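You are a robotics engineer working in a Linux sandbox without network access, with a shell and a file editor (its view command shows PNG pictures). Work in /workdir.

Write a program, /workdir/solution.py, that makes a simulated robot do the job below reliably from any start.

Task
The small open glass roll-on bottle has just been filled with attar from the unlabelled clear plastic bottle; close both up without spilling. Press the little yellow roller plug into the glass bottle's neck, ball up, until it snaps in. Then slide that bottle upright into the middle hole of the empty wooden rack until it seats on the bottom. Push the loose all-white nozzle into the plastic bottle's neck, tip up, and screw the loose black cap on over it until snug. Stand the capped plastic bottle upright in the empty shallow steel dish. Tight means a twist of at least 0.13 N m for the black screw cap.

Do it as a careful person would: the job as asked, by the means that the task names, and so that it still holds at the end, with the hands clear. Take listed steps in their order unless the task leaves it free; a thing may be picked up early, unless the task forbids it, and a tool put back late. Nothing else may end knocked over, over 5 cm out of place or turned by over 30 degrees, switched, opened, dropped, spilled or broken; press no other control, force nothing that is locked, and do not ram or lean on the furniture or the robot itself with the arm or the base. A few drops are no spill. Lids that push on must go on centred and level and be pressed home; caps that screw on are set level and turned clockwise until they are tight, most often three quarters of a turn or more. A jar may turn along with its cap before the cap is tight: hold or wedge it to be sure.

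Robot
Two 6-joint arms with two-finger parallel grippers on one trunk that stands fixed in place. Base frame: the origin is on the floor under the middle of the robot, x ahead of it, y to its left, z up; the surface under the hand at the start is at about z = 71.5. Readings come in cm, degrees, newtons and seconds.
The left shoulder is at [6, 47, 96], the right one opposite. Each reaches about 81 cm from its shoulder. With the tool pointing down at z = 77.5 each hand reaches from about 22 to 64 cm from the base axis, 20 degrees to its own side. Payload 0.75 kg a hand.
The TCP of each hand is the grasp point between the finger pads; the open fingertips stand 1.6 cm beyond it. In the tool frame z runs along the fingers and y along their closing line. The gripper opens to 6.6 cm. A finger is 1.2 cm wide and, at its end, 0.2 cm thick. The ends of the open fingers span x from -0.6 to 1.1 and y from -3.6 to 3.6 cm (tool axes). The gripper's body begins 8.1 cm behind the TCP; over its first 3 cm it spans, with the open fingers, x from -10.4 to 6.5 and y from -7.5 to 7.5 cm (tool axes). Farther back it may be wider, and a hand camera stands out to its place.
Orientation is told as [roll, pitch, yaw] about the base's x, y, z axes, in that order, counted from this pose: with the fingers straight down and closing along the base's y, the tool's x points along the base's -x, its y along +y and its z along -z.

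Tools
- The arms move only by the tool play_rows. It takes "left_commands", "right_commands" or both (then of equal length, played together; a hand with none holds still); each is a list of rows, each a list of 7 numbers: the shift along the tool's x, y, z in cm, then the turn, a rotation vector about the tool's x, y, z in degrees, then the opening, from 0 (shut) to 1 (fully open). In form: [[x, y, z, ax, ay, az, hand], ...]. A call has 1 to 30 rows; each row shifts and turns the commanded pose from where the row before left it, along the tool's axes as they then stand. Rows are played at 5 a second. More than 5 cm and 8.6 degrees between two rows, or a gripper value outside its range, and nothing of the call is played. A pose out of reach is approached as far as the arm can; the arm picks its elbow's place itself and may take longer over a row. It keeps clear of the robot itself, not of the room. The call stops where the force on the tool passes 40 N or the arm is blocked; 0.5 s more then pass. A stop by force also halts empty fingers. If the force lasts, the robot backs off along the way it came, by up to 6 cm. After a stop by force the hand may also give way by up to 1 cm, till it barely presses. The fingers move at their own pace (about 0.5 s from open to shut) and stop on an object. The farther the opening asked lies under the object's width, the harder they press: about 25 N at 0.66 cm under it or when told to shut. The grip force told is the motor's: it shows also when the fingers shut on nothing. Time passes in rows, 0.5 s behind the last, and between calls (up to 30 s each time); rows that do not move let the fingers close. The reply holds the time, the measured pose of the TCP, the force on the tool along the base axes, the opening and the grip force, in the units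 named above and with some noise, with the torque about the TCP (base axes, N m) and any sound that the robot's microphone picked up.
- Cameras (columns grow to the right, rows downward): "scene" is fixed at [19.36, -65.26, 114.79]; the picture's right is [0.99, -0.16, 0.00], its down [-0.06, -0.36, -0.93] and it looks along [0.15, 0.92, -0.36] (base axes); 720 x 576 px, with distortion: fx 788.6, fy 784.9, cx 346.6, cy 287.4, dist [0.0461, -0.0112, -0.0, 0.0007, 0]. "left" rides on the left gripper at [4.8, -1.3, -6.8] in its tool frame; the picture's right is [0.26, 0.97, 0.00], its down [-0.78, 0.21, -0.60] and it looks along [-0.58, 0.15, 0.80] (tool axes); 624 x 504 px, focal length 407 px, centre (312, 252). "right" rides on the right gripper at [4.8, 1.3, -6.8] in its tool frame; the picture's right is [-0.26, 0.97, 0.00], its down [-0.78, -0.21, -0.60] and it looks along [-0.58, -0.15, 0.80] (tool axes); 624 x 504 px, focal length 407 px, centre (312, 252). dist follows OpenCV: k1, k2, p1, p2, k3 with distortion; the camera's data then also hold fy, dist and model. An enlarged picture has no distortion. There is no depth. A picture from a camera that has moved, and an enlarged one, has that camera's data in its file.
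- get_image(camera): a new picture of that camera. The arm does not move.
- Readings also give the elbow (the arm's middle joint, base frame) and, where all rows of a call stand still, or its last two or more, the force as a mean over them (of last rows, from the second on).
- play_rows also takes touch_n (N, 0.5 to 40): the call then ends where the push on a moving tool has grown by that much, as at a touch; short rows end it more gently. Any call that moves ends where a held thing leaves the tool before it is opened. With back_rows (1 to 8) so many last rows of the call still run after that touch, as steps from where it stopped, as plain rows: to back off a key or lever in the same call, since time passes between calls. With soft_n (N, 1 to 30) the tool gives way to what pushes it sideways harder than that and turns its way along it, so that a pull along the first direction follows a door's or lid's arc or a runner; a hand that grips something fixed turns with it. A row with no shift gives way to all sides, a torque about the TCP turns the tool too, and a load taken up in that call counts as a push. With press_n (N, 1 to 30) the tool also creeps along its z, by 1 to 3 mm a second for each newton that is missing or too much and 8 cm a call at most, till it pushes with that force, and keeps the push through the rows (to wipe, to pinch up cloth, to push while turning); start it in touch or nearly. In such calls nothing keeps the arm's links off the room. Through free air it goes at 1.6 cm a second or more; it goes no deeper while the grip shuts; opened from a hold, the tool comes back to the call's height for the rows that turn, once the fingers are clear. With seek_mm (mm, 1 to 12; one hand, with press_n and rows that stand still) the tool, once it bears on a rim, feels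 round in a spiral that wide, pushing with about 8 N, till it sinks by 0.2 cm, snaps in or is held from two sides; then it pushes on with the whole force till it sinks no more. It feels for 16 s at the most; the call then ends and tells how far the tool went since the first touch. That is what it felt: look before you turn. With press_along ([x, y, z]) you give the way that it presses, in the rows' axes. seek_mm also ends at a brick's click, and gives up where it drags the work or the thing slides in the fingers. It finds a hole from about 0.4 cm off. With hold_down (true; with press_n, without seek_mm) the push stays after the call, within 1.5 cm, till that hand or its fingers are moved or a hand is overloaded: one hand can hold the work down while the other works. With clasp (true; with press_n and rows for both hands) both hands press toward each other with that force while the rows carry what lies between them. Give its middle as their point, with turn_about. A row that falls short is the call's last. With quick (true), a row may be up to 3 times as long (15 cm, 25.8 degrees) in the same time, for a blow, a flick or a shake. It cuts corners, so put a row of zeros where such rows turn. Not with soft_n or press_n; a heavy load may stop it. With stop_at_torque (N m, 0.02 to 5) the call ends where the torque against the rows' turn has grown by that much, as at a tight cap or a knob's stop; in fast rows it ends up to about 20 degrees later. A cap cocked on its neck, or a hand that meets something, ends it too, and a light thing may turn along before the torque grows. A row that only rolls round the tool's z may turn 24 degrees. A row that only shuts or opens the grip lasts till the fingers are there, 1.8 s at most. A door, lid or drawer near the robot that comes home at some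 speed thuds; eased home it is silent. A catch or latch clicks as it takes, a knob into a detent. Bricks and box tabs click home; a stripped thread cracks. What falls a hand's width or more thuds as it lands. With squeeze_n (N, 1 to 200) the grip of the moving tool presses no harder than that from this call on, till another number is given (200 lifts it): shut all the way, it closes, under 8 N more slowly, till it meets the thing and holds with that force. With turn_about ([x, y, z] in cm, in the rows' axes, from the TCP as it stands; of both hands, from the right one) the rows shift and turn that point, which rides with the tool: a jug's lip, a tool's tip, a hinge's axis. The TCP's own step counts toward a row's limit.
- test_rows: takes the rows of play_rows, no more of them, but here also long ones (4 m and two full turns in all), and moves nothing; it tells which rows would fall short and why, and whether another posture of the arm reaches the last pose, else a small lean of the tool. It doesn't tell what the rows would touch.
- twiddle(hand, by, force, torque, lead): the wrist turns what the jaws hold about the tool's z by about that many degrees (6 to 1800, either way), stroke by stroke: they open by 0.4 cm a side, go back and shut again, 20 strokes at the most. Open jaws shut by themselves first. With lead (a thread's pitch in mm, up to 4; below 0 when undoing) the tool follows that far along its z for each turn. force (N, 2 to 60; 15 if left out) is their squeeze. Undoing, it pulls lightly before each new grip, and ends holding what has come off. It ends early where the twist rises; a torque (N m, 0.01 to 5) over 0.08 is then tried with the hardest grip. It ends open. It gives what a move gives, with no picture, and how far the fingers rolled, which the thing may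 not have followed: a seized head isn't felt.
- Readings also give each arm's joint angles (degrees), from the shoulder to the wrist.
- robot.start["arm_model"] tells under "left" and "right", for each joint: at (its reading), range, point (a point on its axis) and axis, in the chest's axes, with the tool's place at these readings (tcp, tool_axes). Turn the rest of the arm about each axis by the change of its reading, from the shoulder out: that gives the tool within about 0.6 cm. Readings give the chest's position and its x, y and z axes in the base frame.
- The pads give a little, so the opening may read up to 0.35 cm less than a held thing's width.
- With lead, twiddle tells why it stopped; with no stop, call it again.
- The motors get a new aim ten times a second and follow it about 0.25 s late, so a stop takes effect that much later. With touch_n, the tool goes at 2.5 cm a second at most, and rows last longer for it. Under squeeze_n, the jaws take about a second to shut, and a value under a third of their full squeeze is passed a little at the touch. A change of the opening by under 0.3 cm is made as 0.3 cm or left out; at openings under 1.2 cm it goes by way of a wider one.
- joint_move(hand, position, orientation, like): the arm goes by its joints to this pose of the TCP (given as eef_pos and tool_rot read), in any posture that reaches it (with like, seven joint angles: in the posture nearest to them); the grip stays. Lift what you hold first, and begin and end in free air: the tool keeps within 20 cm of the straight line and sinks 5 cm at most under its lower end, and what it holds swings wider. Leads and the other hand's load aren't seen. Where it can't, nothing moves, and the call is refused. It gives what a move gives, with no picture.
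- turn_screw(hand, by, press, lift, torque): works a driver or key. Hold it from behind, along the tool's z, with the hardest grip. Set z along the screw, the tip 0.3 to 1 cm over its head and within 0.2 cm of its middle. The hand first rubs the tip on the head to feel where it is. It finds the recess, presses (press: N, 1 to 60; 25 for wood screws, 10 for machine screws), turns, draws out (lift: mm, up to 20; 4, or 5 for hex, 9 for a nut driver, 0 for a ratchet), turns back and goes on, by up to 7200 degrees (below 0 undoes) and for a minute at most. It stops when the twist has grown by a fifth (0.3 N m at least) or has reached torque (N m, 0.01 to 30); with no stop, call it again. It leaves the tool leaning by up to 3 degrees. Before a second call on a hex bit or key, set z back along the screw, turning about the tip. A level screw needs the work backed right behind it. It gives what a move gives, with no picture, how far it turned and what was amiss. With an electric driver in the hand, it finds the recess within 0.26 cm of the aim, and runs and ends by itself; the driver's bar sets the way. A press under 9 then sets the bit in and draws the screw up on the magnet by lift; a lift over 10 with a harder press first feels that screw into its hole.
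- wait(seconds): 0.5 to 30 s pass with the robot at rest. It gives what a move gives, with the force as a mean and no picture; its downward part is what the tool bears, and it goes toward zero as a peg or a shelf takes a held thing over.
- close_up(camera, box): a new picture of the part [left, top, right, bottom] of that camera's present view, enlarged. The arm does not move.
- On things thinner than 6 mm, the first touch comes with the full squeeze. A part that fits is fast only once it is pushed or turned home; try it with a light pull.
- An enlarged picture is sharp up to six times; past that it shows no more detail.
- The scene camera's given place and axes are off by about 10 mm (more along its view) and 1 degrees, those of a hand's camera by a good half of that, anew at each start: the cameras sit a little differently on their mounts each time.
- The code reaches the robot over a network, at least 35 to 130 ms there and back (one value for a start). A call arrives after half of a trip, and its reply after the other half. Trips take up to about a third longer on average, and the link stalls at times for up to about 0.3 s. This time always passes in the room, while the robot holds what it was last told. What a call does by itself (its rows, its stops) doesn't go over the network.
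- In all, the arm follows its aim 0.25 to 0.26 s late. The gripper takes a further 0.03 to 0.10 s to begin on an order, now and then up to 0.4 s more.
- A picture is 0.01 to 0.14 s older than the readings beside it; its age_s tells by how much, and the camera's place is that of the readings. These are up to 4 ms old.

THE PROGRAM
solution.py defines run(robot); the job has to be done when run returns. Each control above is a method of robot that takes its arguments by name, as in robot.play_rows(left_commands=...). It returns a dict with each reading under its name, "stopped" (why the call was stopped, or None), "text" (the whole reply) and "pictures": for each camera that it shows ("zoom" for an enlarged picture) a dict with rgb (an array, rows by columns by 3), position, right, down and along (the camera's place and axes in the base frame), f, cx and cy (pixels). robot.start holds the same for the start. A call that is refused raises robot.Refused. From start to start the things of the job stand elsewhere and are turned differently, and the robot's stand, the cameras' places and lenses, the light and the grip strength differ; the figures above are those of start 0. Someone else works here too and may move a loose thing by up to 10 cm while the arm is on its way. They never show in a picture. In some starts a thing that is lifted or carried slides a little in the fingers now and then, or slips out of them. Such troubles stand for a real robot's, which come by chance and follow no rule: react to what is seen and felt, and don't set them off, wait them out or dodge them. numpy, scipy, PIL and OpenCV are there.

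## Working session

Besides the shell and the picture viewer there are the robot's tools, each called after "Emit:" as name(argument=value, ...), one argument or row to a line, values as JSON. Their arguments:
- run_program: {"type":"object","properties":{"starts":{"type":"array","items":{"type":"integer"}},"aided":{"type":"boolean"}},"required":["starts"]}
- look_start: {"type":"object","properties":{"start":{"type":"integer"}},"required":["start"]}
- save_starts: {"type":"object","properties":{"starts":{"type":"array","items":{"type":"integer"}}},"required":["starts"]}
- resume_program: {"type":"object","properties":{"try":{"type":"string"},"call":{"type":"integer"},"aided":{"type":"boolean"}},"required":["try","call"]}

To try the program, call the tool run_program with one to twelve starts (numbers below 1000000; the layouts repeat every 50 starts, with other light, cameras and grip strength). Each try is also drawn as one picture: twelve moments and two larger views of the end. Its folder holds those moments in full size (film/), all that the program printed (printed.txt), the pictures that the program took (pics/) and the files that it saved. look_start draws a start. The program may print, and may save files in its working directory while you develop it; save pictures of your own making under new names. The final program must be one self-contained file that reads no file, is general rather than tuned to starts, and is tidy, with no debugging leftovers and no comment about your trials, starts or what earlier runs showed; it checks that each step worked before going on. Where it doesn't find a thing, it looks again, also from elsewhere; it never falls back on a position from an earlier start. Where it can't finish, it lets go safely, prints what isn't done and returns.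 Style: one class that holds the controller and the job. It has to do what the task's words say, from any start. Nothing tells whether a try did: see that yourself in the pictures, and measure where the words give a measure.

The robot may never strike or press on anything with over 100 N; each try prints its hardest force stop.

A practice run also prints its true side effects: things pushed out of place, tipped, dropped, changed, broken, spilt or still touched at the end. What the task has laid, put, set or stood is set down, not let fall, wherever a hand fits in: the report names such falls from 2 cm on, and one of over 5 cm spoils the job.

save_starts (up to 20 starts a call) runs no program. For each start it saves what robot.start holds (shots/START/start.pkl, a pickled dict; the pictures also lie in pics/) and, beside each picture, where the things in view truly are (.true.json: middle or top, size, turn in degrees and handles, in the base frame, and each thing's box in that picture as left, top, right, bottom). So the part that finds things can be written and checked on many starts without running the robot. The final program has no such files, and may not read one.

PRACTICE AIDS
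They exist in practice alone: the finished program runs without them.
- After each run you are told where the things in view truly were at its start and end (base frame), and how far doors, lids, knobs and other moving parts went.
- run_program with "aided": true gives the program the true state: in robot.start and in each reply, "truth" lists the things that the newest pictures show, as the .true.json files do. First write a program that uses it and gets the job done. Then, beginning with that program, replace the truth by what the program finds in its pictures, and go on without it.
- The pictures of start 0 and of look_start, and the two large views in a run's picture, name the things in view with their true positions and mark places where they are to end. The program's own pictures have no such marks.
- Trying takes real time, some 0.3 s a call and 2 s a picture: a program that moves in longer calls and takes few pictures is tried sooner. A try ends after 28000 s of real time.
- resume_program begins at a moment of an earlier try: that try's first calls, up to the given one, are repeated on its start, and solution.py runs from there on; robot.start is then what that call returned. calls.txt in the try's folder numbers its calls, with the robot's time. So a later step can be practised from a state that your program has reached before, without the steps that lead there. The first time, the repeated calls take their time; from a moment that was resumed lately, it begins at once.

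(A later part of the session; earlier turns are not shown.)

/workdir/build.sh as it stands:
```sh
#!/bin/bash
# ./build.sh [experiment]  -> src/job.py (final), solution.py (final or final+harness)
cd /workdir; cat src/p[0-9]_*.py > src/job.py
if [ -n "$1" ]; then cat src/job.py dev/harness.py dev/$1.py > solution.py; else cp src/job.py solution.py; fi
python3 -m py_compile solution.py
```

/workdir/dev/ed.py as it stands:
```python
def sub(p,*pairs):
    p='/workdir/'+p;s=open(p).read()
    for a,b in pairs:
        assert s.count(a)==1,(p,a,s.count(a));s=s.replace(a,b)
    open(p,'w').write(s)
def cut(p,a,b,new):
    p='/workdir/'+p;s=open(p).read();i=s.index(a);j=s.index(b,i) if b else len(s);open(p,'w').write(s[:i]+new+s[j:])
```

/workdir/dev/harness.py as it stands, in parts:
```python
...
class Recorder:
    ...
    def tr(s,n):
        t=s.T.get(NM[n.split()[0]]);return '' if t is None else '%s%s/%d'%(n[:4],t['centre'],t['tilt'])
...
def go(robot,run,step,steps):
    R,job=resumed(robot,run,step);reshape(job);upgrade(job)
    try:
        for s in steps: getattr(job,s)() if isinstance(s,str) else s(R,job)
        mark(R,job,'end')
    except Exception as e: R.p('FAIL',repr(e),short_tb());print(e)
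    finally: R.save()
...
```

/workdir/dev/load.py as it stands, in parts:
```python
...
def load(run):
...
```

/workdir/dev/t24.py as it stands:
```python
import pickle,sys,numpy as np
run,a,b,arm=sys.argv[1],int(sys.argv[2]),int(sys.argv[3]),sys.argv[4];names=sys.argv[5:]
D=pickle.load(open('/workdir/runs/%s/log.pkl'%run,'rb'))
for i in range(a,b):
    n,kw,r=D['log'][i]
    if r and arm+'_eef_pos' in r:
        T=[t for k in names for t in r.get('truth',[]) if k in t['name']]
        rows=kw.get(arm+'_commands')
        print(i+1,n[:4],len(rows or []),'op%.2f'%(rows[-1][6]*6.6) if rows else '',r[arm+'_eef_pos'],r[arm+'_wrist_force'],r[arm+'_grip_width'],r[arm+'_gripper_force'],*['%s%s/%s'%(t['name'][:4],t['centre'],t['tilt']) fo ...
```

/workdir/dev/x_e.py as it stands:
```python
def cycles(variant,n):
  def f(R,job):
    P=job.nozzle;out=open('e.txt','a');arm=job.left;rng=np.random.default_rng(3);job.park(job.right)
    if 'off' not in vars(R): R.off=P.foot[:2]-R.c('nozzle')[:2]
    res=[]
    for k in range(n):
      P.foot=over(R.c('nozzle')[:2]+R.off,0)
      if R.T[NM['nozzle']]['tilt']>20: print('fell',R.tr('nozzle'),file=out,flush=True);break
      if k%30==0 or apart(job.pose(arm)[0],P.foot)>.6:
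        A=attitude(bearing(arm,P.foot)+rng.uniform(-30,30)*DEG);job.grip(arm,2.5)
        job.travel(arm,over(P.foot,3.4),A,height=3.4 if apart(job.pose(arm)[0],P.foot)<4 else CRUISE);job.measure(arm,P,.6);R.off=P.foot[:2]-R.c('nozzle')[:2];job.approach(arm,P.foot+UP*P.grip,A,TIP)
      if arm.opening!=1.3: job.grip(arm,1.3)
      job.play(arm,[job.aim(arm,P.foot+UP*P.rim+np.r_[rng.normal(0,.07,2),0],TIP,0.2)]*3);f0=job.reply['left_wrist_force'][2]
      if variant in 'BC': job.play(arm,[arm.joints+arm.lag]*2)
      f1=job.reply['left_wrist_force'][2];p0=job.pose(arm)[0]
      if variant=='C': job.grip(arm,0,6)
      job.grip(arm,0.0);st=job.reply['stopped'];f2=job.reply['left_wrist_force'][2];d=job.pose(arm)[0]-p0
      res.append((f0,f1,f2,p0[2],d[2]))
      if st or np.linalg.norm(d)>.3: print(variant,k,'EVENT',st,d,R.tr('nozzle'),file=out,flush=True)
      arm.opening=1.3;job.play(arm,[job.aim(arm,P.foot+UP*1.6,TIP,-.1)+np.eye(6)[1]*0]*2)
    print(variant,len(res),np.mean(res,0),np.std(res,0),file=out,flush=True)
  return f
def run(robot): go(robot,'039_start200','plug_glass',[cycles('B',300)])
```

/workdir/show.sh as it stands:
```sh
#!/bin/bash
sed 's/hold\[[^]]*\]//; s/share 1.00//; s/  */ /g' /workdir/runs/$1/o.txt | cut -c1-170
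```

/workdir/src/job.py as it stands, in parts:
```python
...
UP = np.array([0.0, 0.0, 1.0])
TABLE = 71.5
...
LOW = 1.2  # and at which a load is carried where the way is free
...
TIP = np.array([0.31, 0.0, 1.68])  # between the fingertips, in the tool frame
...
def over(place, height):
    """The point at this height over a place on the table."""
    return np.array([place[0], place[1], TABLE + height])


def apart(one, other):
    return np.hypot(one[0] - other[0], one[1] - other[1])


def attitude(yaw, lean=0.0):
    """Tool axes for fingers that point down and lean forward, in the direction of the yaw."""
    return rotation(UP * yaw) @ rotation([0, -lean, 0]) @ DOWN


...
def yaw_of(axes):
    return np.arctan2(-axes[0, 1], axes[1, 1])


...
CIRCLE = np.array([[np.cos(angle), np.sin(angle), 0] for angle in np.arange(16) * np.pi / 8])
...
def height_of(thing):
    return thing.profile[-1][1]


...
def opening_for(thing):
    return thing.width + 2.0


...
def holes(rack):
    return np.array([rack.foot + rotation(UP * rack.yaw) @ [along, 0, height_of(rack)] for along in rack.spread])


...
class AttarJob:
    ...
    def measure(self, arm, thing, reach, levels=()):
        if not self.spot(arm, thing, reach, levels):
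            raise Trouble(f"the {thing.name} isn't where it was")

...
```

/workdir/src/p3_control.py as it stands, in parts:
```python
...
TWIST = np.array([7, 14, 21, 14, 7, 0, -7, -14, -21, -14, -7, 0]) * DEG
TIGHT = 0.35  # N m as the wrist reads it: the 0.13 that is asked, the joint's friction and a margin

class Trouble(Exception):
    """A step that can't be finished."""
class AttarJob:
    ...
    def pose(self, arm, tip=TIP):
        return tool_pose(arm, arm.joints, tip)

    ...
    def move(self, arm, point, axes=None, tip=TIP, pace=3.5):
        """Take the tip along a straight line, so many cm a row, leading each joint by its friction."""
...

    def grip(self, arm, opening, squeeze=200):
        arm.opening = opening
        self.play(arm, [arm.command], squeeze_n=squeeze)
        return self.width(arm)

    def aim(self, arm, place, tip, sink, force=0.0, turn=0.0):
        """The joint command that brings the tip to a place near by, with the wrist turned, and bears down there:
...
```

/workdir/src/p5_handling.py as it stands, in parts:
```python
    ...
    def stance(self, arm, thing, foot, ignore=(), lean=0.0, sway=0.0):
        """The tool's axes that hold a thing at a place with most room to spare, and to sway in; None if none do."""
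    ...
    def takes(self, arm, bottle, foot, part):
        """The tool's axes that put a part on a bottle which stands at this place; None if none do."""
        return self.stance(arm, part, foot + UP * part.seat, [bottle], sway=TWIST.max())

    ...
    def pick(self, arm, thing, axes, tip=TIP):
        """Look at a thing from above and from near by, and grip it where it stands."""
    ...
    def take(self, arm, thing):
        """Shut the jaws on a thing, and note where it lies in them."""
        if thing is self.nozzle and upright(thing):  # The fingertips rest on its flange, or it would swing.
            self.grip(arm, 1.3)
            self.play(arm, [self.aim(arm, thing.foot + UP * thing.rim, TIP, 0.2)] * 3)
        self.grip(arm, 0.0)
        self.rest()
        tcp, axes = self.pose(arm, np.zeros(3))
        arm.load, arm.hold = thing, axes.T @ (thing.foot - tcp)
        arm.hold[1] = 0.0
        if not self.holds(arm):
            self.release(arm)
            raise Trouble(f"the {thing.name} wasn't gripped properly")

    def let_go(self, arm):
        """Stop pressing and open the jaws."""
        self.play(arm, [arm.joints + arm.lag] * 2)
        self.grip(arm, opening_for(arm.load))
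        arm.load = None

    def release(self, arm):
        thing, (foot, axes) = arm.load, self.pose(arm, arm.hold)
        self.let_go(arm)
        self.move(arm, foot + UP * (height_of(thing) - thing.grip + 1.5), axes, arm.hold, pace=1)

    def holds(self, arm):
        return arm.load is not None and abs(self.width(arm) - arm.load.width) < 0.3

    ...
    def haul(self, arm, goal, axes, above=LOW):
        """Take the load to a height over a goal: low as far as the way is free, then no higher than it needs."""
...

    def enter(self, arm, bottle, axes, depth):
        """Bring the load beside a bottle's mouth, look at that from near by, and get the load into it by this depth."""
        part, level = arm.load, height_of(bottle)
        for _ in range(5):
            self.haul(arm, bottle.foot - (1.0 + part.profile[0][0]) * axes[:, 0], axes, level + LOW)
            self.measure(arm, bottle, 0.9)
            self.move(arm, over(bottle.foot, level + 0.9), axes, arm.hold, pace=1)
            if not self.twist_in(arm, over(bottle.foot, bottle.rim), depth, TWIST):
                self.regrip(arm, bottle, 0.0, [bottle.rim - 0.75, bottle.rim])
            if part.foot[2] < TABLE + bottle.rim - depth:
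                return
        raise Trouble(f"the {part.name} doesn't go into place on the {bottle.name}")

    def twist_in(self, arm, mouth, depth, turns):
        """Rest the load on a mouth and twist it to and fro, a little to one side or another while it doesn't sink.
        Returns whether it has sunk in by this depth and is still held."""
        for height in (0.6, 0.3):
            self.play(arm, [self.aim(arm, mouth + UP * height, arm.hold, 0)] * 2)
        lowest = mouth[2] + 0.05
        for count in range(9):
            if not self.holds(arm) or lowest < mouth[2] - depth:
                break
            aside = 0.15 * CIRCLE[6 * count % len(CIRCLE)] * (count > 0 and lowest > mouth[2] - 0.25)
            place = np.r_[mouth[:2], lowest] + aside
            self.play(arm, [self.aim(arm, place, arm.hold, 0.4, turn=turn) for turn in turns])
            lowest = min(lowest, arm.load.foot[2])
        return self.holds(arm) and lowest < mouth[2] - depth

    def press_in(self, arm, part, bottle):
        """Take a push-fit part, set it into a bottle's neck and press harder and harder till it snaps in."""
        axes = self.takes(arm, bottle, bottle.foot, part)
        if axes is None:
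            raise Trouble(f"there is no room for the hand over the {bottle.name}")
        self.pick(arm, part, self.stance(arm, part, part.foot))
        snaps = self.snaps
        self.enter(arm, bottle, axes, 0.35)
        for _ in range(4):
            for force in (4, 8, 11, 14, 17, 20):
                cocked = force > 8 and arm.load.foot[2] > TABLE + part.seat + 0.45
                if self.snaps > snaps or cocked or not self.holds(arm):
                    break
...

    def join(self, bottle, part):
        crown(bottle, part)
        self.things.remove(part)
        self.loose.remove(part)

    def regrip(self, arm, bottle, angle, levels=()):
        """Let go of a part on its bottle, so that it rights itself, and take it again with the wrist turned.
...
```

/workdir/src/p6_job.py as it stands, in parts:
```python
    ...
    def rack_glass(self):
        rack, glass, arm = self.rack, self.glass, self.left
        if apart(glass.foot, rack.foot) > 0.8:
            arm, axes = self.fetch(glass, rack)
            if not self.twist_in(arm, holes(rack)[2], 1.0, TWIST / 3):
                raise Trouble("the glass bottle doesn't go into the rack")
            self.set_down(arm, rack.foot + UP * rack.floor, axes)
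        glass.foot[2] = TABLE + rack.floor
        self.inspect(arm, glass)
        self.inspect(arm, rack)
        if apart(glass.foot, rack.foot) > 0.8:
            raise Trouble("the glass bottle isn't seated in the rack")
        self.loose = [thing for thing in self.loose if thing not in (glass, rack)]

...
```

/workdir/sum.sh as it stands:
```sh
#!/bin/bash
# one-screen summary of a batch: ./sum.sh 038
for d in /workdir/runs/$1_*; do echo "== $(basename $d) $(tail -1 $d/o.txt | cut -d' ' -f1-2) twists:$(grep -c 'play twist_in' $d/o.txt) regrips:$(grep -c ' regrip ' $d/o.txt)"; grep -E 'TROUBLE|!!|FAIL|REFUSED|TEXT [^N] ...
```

```bash
cd /workdir && ./show.sh 048_start259 | grep -A42 'enter left plastic' | grep -v 'play settle' | cut -c1-150; python3 dev/t24.py 048_start259 280 300 left nozzle plastic | cut -d' ' -f1,12-
```

```text
#265 t333 enter left plastic bottle yaw-60/lean0 0.35
#265 t333 haul left [33.93 -1.64 71.5 ] yaw-60/lean0 10.35
#271 t341 measure plastic bottle [32.92 0.07 71.5 ] moved [-0.05 0.04 0. ] fit 0.87 plas[32.7, 0.2, 76.1]/0
#273 t344 play twist_in [32.99 -0.11 81.43] nozz[32.8, -0.1, 82.5]/1 w0.53 F[-2.8, 4.2, 4.2] Mz-0.00
#274 t345 play twist_in [33.03 -0.19 81.3 ] nozz[32.8, -0.2, 82.4]/1 w0.53 F[1.1, -3.8, 4.8] Mz-0.02
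#275 t348 play twist_in [32.91 -0.08 80.65] nozz[32.7, -0.1, 81.7]/0 w0.53 F[-12.2, 23.1, 3.9] Mz-0.02
#276 t351 play twist_in [32.87 0. 80.64] nozz[32.7, 0.0, 81.7]/0 w0.53 F[-5.9, 11.8, 3.8] Mz-0.01
#277 t354 play twist_in [33.03 -0.23 80.63] nozz[32.8, -0.3, 81.7]/0 w0.53 F[-2.5, 4.3, 7.4] Mz0.02
#278 t357 play twist_in [33.04 -0.1 80.63] nozz[32.8, -0.1, 81.7]/0 w0.53 F[-3.0, 3.4, 7.9] Mz0.02
#279 t360 play twist_in [32.95 -0.3 80.64] nozz[32.8, -0.3, 81.7]/0 w0.53 F[4.6, -6.4, 10.0] Mz-0.03
#280 t363 play twist_in [33.18 -0.41 80.63] nozz[33.0, -0.4, 81.7]/0 w0.53 F[4.2, -9.6, 10.3] Mz-0.05
#281 t366 play twist_in [33.1 -0.12 80.65] nozz[32.9, -0.2, 81.7]/0 w0.53 F[-4.5, 10.0, 6.5] Mz-0.01
#282 t369 play twist_in [33.01 -0.34 80.65] nozz[32.8, -0.4, 81.7]/0 w0.53 F[-8.2, 16.1, 3.4] Mz0.01
#283 t372 play twist_in [33.13 -0.22 80.65] nozz[32.9, -0.3, 81.7]/0 w0.53 F[4.3, -4.8, 11.6] Mz-0.05
#283 t372 regrip left plastic bottle 0.00 [8.40 9.15]
#284 t374 play let_go [33.16 -0.24 80.66] nozz[33.0, -0.3, 81.7]/0 w0.53 F[-7.3, 13.7, -2.6] Mz0.01
#286 t376 play roll [33.19 -0.29 82.03] w2.53 F[-2.3, 2.9, -0.7] Mz0.00
#288 t377 measure nozzle [33.48 -0.63 79.9 ] moved [ 0.29 -0.38 0. ] fit 0.52 nozz[33.0, -0.3, 81.7]/0
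#289 t378 play roll [33.22 -0.32 82.05] w2.53 F[-0.3, -1.7, -0.7] Mz0.02
#293 t382 /settle [32.94 -0.03 82.26] w2.53 F[-3.7, 5.4, -3.8] Mz0.00
#295 t384 play take [33.14 -0.37 81.95] w1.33 F[-11.1, 19.6, 3.8] Mz0.07
#297 t386 /take [33.15 -0.35 80.65] nozz[33.0, -0.4, 81.7]/1 w0.53 F[-8.3, 15.2, 4.6] Mz0.01
#297 t386 haul left [34.08 -2.03 71.5 ] yaw-60/lean0 10.35
#301 t389 measure plastic bottle [33. -0.05 71.5 ] moved [-0.13 0.31 0. ] fit 0.87 plas[32.8, 0.0, 76.1]/0
#303 t392 play twist_in [33.26 -0.12 81.48] nozz[33.1, -0.2, 82.6]/1 w0.53 F[-2.3, 3.5, 3.4] Mz0.03
#304 t393 play twist_in [33.15 -0.03 80.95] nozz[33.0, -0.1, 82.1]/1 w0.53 F[-7.7, 15.0, 2.4] Mz0.02
#305 t396 play twist_in [32.96 -0.08 80.61] nozz[32.8, -0.1, 81.7]/0 w0.53 F[5.3, -11.7, 8.2] Mz0.01
#306 t399 play twist_in [32.89 0.09 80.62] nozz[32.7, 0.0, 81.7]/2 w0.53 F[-8.5, 16.4, 3.2] Mz-0.00
#307 t402 play twist_in [32.92 -0.13 80.35] nozz[32.7, -0.2, 81.5]/5 w0.53 F[-4.2, 6.0, 3.0] Mz-0.03
#308 t406 play twist_in [32.84 0.15 79.84] nozz[32.7, 0.1, 80.9]/4 w0.53 F[-8.7, 16.3, 0.4] Mz-0.04
#309 t407 play press_in [32.89 0.01 79.73] nozz[32.7, -0.1, 80.8]/3 w0.53 F[7.1, -14.6, 12.6] Mz0.04
#310 t408 play press_in [32.68 0.05 79.62] nozz[32.5, 0.0, 80.7]/4 w0.53 F[-10.9, 18.5, 16.5] Mz0.05
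#311 t409 TEXT None heard: snap
#311 t409 play press_in [32.71 0.04 79.57] nozz[32.6, 0.0, 80.7]/1 w0.53 F[-6.7, 10.0, 19.1] Mz0.04
#312 t410 play let_go [32.67 0.09 79.57] nozz[32.5, 0.0, 80.7]/1 w0.53 F[-8.3, 15.5, -2.9] Mz-0.02
#314 t413 /release [32.87 -0.05 82.9 ] w2.53 F[-1.4, 3.6, -8.4] Mz0.02
#314 t413 screw_cap
#314 t413 stand_up cap
#314 t413 pick right cap yaw44/lean0 [-0.02 0. 1.68]
#322 t424 measure cap [ 38.16 -16.12 71.5 ] moved [-0.02 -0.04 0. ] fit 0.66 cap[38.0, -16.0, 72.8]/0
#325 t427 measure cap [ 38.17 -16.12 71.5 ] moved [ 0.01 -0. 0. ] fit 0.69 cap[38.0, -16.0, 72.8]/0
#326 t429 /settle [ 37.93 -16.3 73.47] w4.39 F[-9.6, -9.6, 5.0] Mz0.04
281 33.0 whit[32.9, -0.2, 81.7]/0 plai[32.8, 0.1, 76.1]/0
282 33.4 whit[32.8, -0.4, 81.7]/0 plai[32.8, 0.1, 76.1]/0
283 33.1 whit[32.9, -0.3, 81.7]/0 plai[32.8, 0.1, 76.1]/0
284 32.7 whit[33.0, -0.3, 81.7]/0 plai[32.8, 0.1, 76.1]/0
285 0.1 whit[33.0, -0.3, 81.7]/0 plai[32.8, 0.1, 76.1]/0
286 0.0 whit[33.0, -0.3, 81.7]/0 plai[32.8, 0.1, 76.1]/0
287 0.1 whit[33.0, -0.3, 81.7]/0 plai[32.8, 0.1, 76.1]/0
289 0.1 whit[33.0, -0.3, 81.7]/0 plai[32.8, 0.1, 76.1]/0
290 0.1 whit[33.0, -0.3, 81.7]/0 plai[32.8, 0.1, 76.1]/0
291 0.1 whit[33.0, -0.3, 81.7]/0 plai[32.8, 0.1, 76.1]/0
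292 0.1 whit[33.0, -0.3, 81.7]/0 plai[32.8, 0.1, 76.1]/0
293 0.0 whit[33.0, -0.3, 81.7]/0 plai[32.8, 0.1, 76.1]/0
294 0.0 whit[33.0, -0.3, 81.7]/0 plai[32.8, 0.1, 76.1]/0
295 0.0 whit[33.0, -0.3, 81.7]/1 plai[32.8, 0.1, 76.1]/0
296 33.6 whit[32.9, -0.4, 81.7]/1 plai[32.8, 0.0, 76.1]/0
297 32.8 whit[33.0, -0.4, 81.7]/1 plai[32.8, 0.0, 76.1]/0
298 32.9 whit[33.0, -0.5, 82.8]/2 plai[32.8, 0.0, 76.1]/0
299 32.9 whit[33.8, -1.9, 82.8]/1 plai[32.8, 0.0, 76.1]/0
300 33.3 whit[33.9, -2.0, 82.9]/1 plai[32.8, 0.0, 76.1]/0
```

```bash
cd /workdir/dev && python3 - <<'EOF'
from ed import sub,cut
cut('src/p5_handling.py','    def enter(self','    def join(self','''    def enter(self, arm, bottle, axes, depth):
        """Bring the load beside a bottle's mouth, look at that from near by, and get the load into it by this depth."""
        part, level = arm.load, height_of(bottle)
        for _ in range(3):
            self.haul(arm, bottle.foot - (1.0 + part.profile[0][0]) * axes[:, 0], axes, level + LOW)
            self.measure(arm, bottle, 0.9)
            self.move(arm, over(bottle.foot, level + 0.9), axes, arm.hold, pace=1)
            sunk = self.twist_in(arm, over(bottle.foot, bottle.rim), depth, TWIST)
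            if not self.holds(arm) or CAUGHT < sunk < depth:
                self.regrip(arm, bottle, 0.0, [bottle.rim - 0.75, bottle.rim])
                sunk = TABLE + bottle.rim - part.foot[2]
            if sunk >= depth:
                return
        raise Trouble(f"the {part.name} doesn't go into place on the {bottle.name}")

    def twist_in(self, arm, mouth, depth, turns):
        """Rest the load on a mouth and twist it to and fro, farther and farther to the sides while it doesn't sink
        in by this depth. Each aim makes up for the misses so far. Returns how far the load has sunk."""
        sunk, lead = -0.05, np.zeros(3)
        for count in range(-2, 10):
            if not self.holds(arm) or sunk >= depth:
                break
            searching = sunk < CAUGHT
            place = mouth + (0.08 + 0.02 * count) * CIRCLE[6 * count % len(CIRCLE)] * (count > 1 and searching)
            if count < 0:
                self.play(arm, [self.aim(arm, place + lead - UP * 0.3 * count, arm.hold, 0)] * 2)
            else:
                self.play(arm, [self.aim(arm, place + lead - UP * sunk, arm.hold, 0.4, turn=turn) for turn in turns])
                sunk = max(sunk, mouth[2] - arm.load.foot[2])
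            lead[:2] = np.clip(lead + 0.6 * (place - arm.load.foot), -0.3, 0.3)[:2] * searching
        return sunk

    def press_in(self, arm, part, bottle):
        """Take a push-fit part, set it into a bottle's neck and press harder and harder till it snaps in."""
        axes = self.takes(arm, bottle, bottle.foot, part)
        if axes is None:
            raise Trouble(f"there is no room for the hand over the {bottle.name}")
        self.pick(arm, part, self.stance(arm, part, part.foot))
        snaps = self.snaps
        self.enter(arm, bottle, axes, CAUGHT + 0.05)
        for _ in range(4):
            for force in (4, 8, 11, 14, 17, 20):
                left = arm.load.foot[2] - TABLE - part.seat
                if self.snaps > snaps or not self.holds(arm) or force > 8 and left > 0.45:
                    break
                if left < -0.6:
                    raise Trouble(f"the {part.name} has missed the neck")
                command = self.aim(arm, np.r_[bottle.foot[:2], arm.load.foot[2]], arm.hold, 0.2, force)
                self.play(arm, [(arm.command + command) / 2, command, command])
            if self.snaps > snaps:
                self.join(bottle, part)
                self.release(arm)
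                return
            self.regrip(arm, bottle, 0.0, [part.seat + 0.1])
        self.release(arm)
        raise Trouble(f"the {part.name} didn't snap in")

''')
sub('src/p5_handling.py',('''            self.play(arm, [self.aim(arm, thing.foot + UP * thing.rim, TIP, 0.2)] * 3)
''','''            self.play(arm, [self.aim(arm, thing.foot + UP * thing.rim, TIP, 0.2)] * 3)
            self.ease(arm)
'''),('''        arm.load, arm.hold = thing, axes.T @ (thing.foot - tcp)
        arm.hold[1] = 0.0
        if not self.holds(arm):''','''        arm.load, arm.hold = thing, axes.T @ (thing.foot - tcp) * [1, 0, 1]
        if not self.holds(arm) or apart(self.pose(arm)[0], thing.foot) > 0.8:'''),
('''        self.play(arm, [arm.joints + arm.lag] * 2)
        self.grip(arm, opening_for(arm.load))''','''        self.ease(arm)
        self.grip(arm, opening_for(arm.load))'''))
sub('src/p3_control.py',('''    def grip(self, arm,''','''    def ease(self, arm):
        """Stay in place and stop pressing."""
        self.play(arm, [arm.joints + arm.lag] * 2)

    def grip(self, arm,'''),('''TIGHT = 0.35''','''CAUGHT = 0.3  # a part that has sunk so far into a mouth can't slide off it
TIGHT = 0.35'''))
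sub('src/p6_job.py',('''        self.play(arm, [arm.joints + arm.lag] * 2)
''','''        self.ease(arm)
'''),('''            if not self.twist_in(arm, holes(rack)[2], 1.0, TWIST / 3):
''','''            if self.twist_in(arm, holes(rack)[2], 1.0, TWIST / 3) < 1.0 or not self.holds(arm):
'''))
EOF
cat > x_f.py <<'EOF'
def entries(n):
  def f(R,job):
    out=open('e.txt','a');tw0=job.twist_in;pl0=job.play;P=[]
    def play(arm,c,**k):
      r=pl0(arm,c,**k)
      if arm.load is not None: P.append(arm.load.foot.copy())
      return r
    job.play=play
    def tw(arm,mouth,depth,turns):
      P.clear();s=tw0(arm,mouth,depth,turns);print(arm.load.name,'n',len(P)-2,'sunk %.2f'%s,*[(p-mouth) for p in P[:7]],file=out,flush=True);return s
    job.twist_in=tw;en0=job.enter
    def en(arm,b,A,d):
      for k in range(n):
        en0(arm,b,attitude(yaw_of(A)+(k%3-1)*.25),d)
      en0(arm,b,A,d)
    job.enter=en
  return f
def run(robot): go(robot,RUN,STEP,[entries(7)]+STEPS)
RUN,STEP,STEPS='048_start259','fit_nozzle',['fit_nozzle','screw_cap']
EOF
cd ..; ./build.sh x_f; python3 - <<'EOF'
import pickle
for r in ('048_start259','048_start297'):
    D=pickle.load(open('/workdir/runs/%s/log.pkl'%r,'rb'));print([(k,v[0]) for k,v in sorted(D['states'].items())][:8])
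EOF
```

```text
[(0, 'survey'), (78, 'plug_glass'), (150, 'rack_glass'), (206, 'fit_nozzle'), (314, 'screw_cap'), (371, 'tighten_cap'), (424, 'dish_plastic'), (482, 'clear_hands')]
[(0, 'survey'), (78, 'plug_glass'), (148, 'clear_hands'), (149, 'survey'), (227, 'survey'), (305, 'survey'), (383, 'survey'), (461, 'clear_hands')]
```

Emit:
resume_program(
  try="048_start259",
  call=206,
  aided=true,
)

```text
start 259: the program ran to its end; ended at 639 s after 252 calls; force stops 0; side effects: musk bottle/cap is still touched; picture: runs/052_start259/film.png
truly, at the start (base frame, cm): roller plug middle [43.0, 6.0, 72.3], turned -90.0 degrees; roll-on bottle middle [30.9, -7.5, 74.8], turned 120.0 degrees; third rack hole top [53.0, 6.0, 72.3], turned -90.0 degrees; plain plastic bottle middle [35.1, -1.5, 76.1], turned -76.0 degrees; steel drip dish middle [48.9, -13.4, 72.4], turned 171.0 degrees; white nozzle middle [38.0, 10.0, 72.6], turned -90.0 degrees; black screw cap middle [38.0, -16.0, 72.8], turned -90.0 degrees; bottle rack middle [53.0, 6.0, 73.0], turned -90.0 degrees
truly, at the end (base frame, cm): roller plug middle [53.1, 6.1, 78.9], turned -177.0 degrees; roll-on bottle middle [53.1, 6.1, 75.6], turned 105.0 degrees; third rack hole top [52.9, 6.1, 72.3], turned -90.0 degrees; plain plastic bottle middle [28.6, -1.3, 79.0], turned -92.0 degrees; steel drip dish middle [48.9, -13.4, 72.4], turned 171.0 degrees; black screw cap middle [28.6, -1.3, 84.2], turned 45.0 degrees; bottle rack middle [52.9, 6.1, 73.0], turned -90.0 degrees; tester card middle [58.0, -19.0, 71.5], turned -95.0 degrees; felt pen middle [56.4, 21.1, 71.9], turned 8.0 degrees; syringe plunger middle [63.4, 20.3, 72.4], slid to -0.0 (shut 0.0, open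 5.8); syringe middle [63.6, 22.2, 72.4], turned -96.0 degrees
truly, parts that move: syringe plunger slides from 0 (shut) to 58 (open) mm: -0 at the start, -0 to -0 on the way, -0 at the end; atomiser button slides from 0 (shut) to 6 (open) mm: -0 at the start, -0 to -0 on the way, -0 at the end
the plastic bottle isn't where it was
```

```bash
cd /workdir && cat runs/052_start259/e.txt | sed 's/  */ /g' | cut -c1-190; ./sum.sh 052
```

```text
nozzle n 7 sunk 0.55 [-0.09 0.14 0.53] [-0.01 -0. 0.48] [-0.05 -0.13 -0.02] [ 0.03 -0.07 -0.02] [-0.07 -0.09 -0.01] [ 0.07 0.06 -0. ] [-0.06 0.04 -0.01]
nozzle n 7 sunk 0.47 [-0.11 0.1 0.52] [ 0.01 -0.08 0.38] [ 0.02 -0.03 -0.02] [ 0.01 -0.19 -0.02] [-0.07 -0.16 -0.02] [-0.04 0.06 -0.01] [-0.26 0.03 -0.01]
nozzle n 2 sunk 0.36 [-0.04 -0.01 0.91] [-0.08 0.03 0.41] [ 0.08 -0.2 -0. ] [ 0.02 -0.07 -0.36]
nozzle n 5 sunk 0.74 [0.08 0.01 0.56] [-0.02 -0.01 0.22] [ 0.05 -0.16 0. ] [-0.07 0.09 0. ] [0.07 0.01 0.01] [-0.01 -0.07 -0.01] [-0.28 0.13 -0.74]
nozzle n 2 sunk 0.49 [-0.04 -0.16 0.77] [-0.01 0.02 0.38] [ 0.04 -0.05 -0.01] [-0.1 0.11 -0.49]
nozzle n 2 sunk 0.40 [-0.02 0.12 0.67] [-0.04 0.06 0.31] [ 0.09 -0.32 0.06] [-0.22 -0.12 -0.4 ]
nozzle n 3 sunk 0.42 [-0. 0.03 0.59] [0.01 0.02 0.46] [ 0.06 -0.15 0.26] [ 0.14 -0.1 0.21] [-0.32 -0.12 -0.42]
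nozzle n 5 sunk 0.70 [-0. 0.05 0.71] [ 0.09 -0.13 0.66] [-0.06 0. 0.23] [-0.16 -0.04 0.21] [-0.11 -0.13 0.14] [-0.15 0.16 -0.34] [-0.02 -0.14 -0.7 ]
cap n 2 sunk 0.81 [-0.05 0.05 0.57] [-0.03 0.08 0.44] [ 0.03 -0.06 -0.27] [ 0.01 -0.09 -0.81]
cap n 2 sunk 0.89 [ 0.01 -0.03 0.58] [ 0.01 -0.01 0.21] [-0.02 0.07 -0.29] [ 0. -0.04 -0.89]
cap n 2 sunk 0.71 [0.08 0.03 0.81] [0.11 0.08 0.52] [-0.13 -0.02 -0.3 ] [-0.05 0.04 -0.71]
cap n 3 sunk 0.68 [0.09 0.02 0.79] [0.14 0.12 0.61] [-0.01 -0.06 -0.28] [ 0.07 -0.04 -0.3 ] [-0.14 -0.2 -0.68]
cap n 2 sunk 0.94 [-0.1 -0.2 0.64] [ 0.01 -0.04 0.34] [-0.09 0.22 -0.36] [ 0.07 -0.08 -0.94]
cap n 2 sunk 0.87 [0.12 0.09 0.82] [-0.17 -0.09 0.2 ] [-0.13 -0.09 -0.45] [ 0.04 0.03 -0.87]
== 052_start259 #458 t639 twists:0 regrips:0
#443 t619 !!MOVED nozzle [32. -1.3 80.7] nozz[31.9, -1.3, 83.4]/2 [32.19 -1.44 83.76] [26.82 41.38 96.51]
#443 t619 !!MOVED plastic [31.9 -1.4 76.1] plas[31.7, -1.4, 78.8]/2 [32.19 -1.44 83.76] [26.82 41.38 96.51]
#445 t622 !!MOVED nozzle [31.8 -1.3 83.6] nozz[29.9, -2.2, 84.0]/1 [30.22 -2.3 84.33] [26.82 41.38 96.51]
#445 t622 !!MOVED plastic [31.7 -1.5 79. ] plas[29.9, -2.2, 79.4]/1 [30.22 -2.3 84.33] [26.82 41.38 96.51]
#449 t625 !!MOVED nozzle [29.9 -2.3 83.9] nozz[31.0, -1.3, 83.7]/0 [31.33 -1.34 84.01] [26.82 41.38 96.51]
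#449 t625 !!MOVED plastic [29.9 -2.3 79.3] plas[31.0, -1.2, 79.1]/0 [31.33 -1.34 84.01] [26.82 41.38 96.51]
#454 t635 !!MOVED nozzle [31. -1.2 80.8] nozz[31.0, -1.2, 83.6]/1 [31.28 -1.32 83.92] [26.82 41.38 96.51]
#454 t635 !!MOVED plastic [31. -1.2 76.2] plas[30.9, -1.3, 79.0]/1 [31.28 -1.32 83.92] [26.82 41.38 96.51]
```

```bash
cd /workdir/dev && python3 - <<'EOF'
from ed import sub
sub('src/p5_handling.py',('''            if not self.holds(arm) or CAUGHT < sunk < depth:
''','''            if not self.holds(arm) or sunk < depth and (sunk > CAUGHT or part is self.cap):
'''))
sub('dev/x_e.py',('''      job.play(arm,[job.aim(arm,P.foot+UP*P.rim+np.r_[rng.normal(0,.07,2),0],TIP,0.2)]*3)''','''      home=vars(R).setdefault('home',P.foot.copy());pull=np.clip(home-P.foot,-.12,.12)
      job.play(arm,[job.aim(arm,P.foot+pull+UP*P.rim+np.r_[rng.normal(0,.05,2),0],TIP,0.2)]*3)'''),("default_rng(3)","default_rng(4)"),("cycles('B',300)","cycles('B',320)"),
("    print(variant,len(res)","      if k%40==0: print(k,R.tr('nozzle'),np.mean(res,0),file=out,flush=True)\n    print(variant,len(res)"))
EOF
cd ..
./build.sh x_e
```

```text
(no output)
```

Emit:
resume_program(
  try="039_start200",
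  call=78,
  aided=true,
)

```text
start 200: the program ran to its end; ended at 1582 s after 1429 calls; force stops 0; side effects: spilled 7 ml or g; musk bottle/nozzle is still touched; something was spilt; picture: runs/053_start200/film.png
truly, at the start (base frame, cm): roller plug middle [43.0, 11.0, 72.3], turned -90.0 degrees; roll-on bottle middle [44.4, 16.1, 74.8], turned 35.0 degrees; third rack hole top [53.0, 11.0, 72.3], turned -90.0 degrees; plain plastic bottle middle [30.7, 6.2, 76.1], turned 74.0 degrees; steel drip dish middle [49.5, -6.0, 72.4], turned -90.0 degrees; white nozzle middle [38.0, 15.0, 72.6], turned -90.0 degrees; felt pen middle [56.4, 26.1, 71.9], turned 8.0 degrees; bottle rack middle [53.0, 11.0, 73.0], turned -90.0 degrees; syringe plunger middle [63.4, 25.4, 72.4], slid to -0.0 (shut 0.0, open 5.8); syringe middle [63.5, 27.2, 72.4], turned -96.0 degrees; black screw cap middle [38.0, -11.0, 72.8], turned -90.0 degrees; gold cap middle [55.0, 50.2, 73.0], turned -90.0 degrees; gold cap middle [57.5, 51.0, 73.0], turned -90.0 degrees; gold cap middle [56.0, 53.1, 73.0], turned -90.0 degrees; gold cap middle [60.0, 50.2, 73.0], turned -90.0 degrees; steel cap dish middle [57.5, 51.0, 72.3], turned -90.0 degrees
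truly, at the end (base frame, cm): roller plug middle [43.0, 11.0, 72.3], turned -90.0 degrees; roll-on bottle middle [48.3, 19.2, 72.4], turned 148.0 degrees; third rack hole top [53.0, 11.0, 72.3], turned -90.0 degrees; plain plastic bottle middle [30.7, 6.2, 76.1], turned 74.0 degrees; steel drip dish middle [49.5, -6.0, 72.4], turned -90.0 degrees; white nozzle middle [46.1, 14.9, 72.6], turned -95.0 degrees; bottle rack middle [53.0, 11.0, 73.0], turned -90.0 degrees; felt pen middle [56.4, 26.1, 71.9], turned 8.0 degrees; syringe plunger middle [63.4, 25.4, 72.4], slid to -0.0 (shut 0.0, open 5.8); syringe middle [63.5, 27.2, 72.4], turned -96.0 degrees; black screw cap middle [38.0, -11.0, 72.8], turned -90.0 degrees; tester card middle [36.0, -50.0, 71.5], turned -90.0 degrees; tester card middle [58.0, -14.0, 71.5], turned -95.0 degrees; gold cap middle [55.0, 50.2, 73.0], turned -90.0 degrees; gold cap middle [57.5, 51.0, 73.0], turned -90.0 degrees; gold cap middle [60.0, 50.2, 73.0], turned -90.0 degrees
truly, parts that move: syringe plunger slides from 0 (shut) to 58 (open) mm: -0 at the start, -0 to -0 on the way, -0 at the end; kitchen scale tare button slides from 0 (shut) to 2 (open) mm: -0 at the start, -0 to -0 on the way, -0 at the end
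```

```bash
cd /workdir; cat runs/053_start200/e.txt | cut -c1-200
```

```text
0 nozz[38.1, 15.1, 72.6]/0 [ 9.8  -1.3   0.   72.82  0.  ]
40 nozz[40.3, 14.2, 72.6]/0 [ 8.32 -1.7   0.08 72.85  0.01]
80 nozz[40.9, 14.8, 72.6]/0 [ 7.73 -1.65  0.08 72.85  0.01]
120 nozz[40.8, 14.7, 72.6]/0 [ 7.51 -1.58  0.05 72.85  0.01]
160 nozz[41.6, 14.9, 72.6]/0 [ 7.71 -1.31  0.01 72.84  0.01]
200 nozz[41.6, 14.6, 72.6]/0 [ 7.7  -1.31 -0.   72.85  0.01]
240 nozz[42.8, 14.8, 72.6]/0 [ 7.82 -1.22 -0.02 72.85  0.01]
280 nozz[44.9, 15.1, 72.6]/0 [ 7.82 -1.26 -0.02 72.85  0.01]
B 320 [ 7.79 -1.18 -0.02 72.85  0.01] [1.28 1.04 0.5  0.02 0.01]
```

```bash
cd /workdir; ./build.sh x_a
```

```text
(no output)
```

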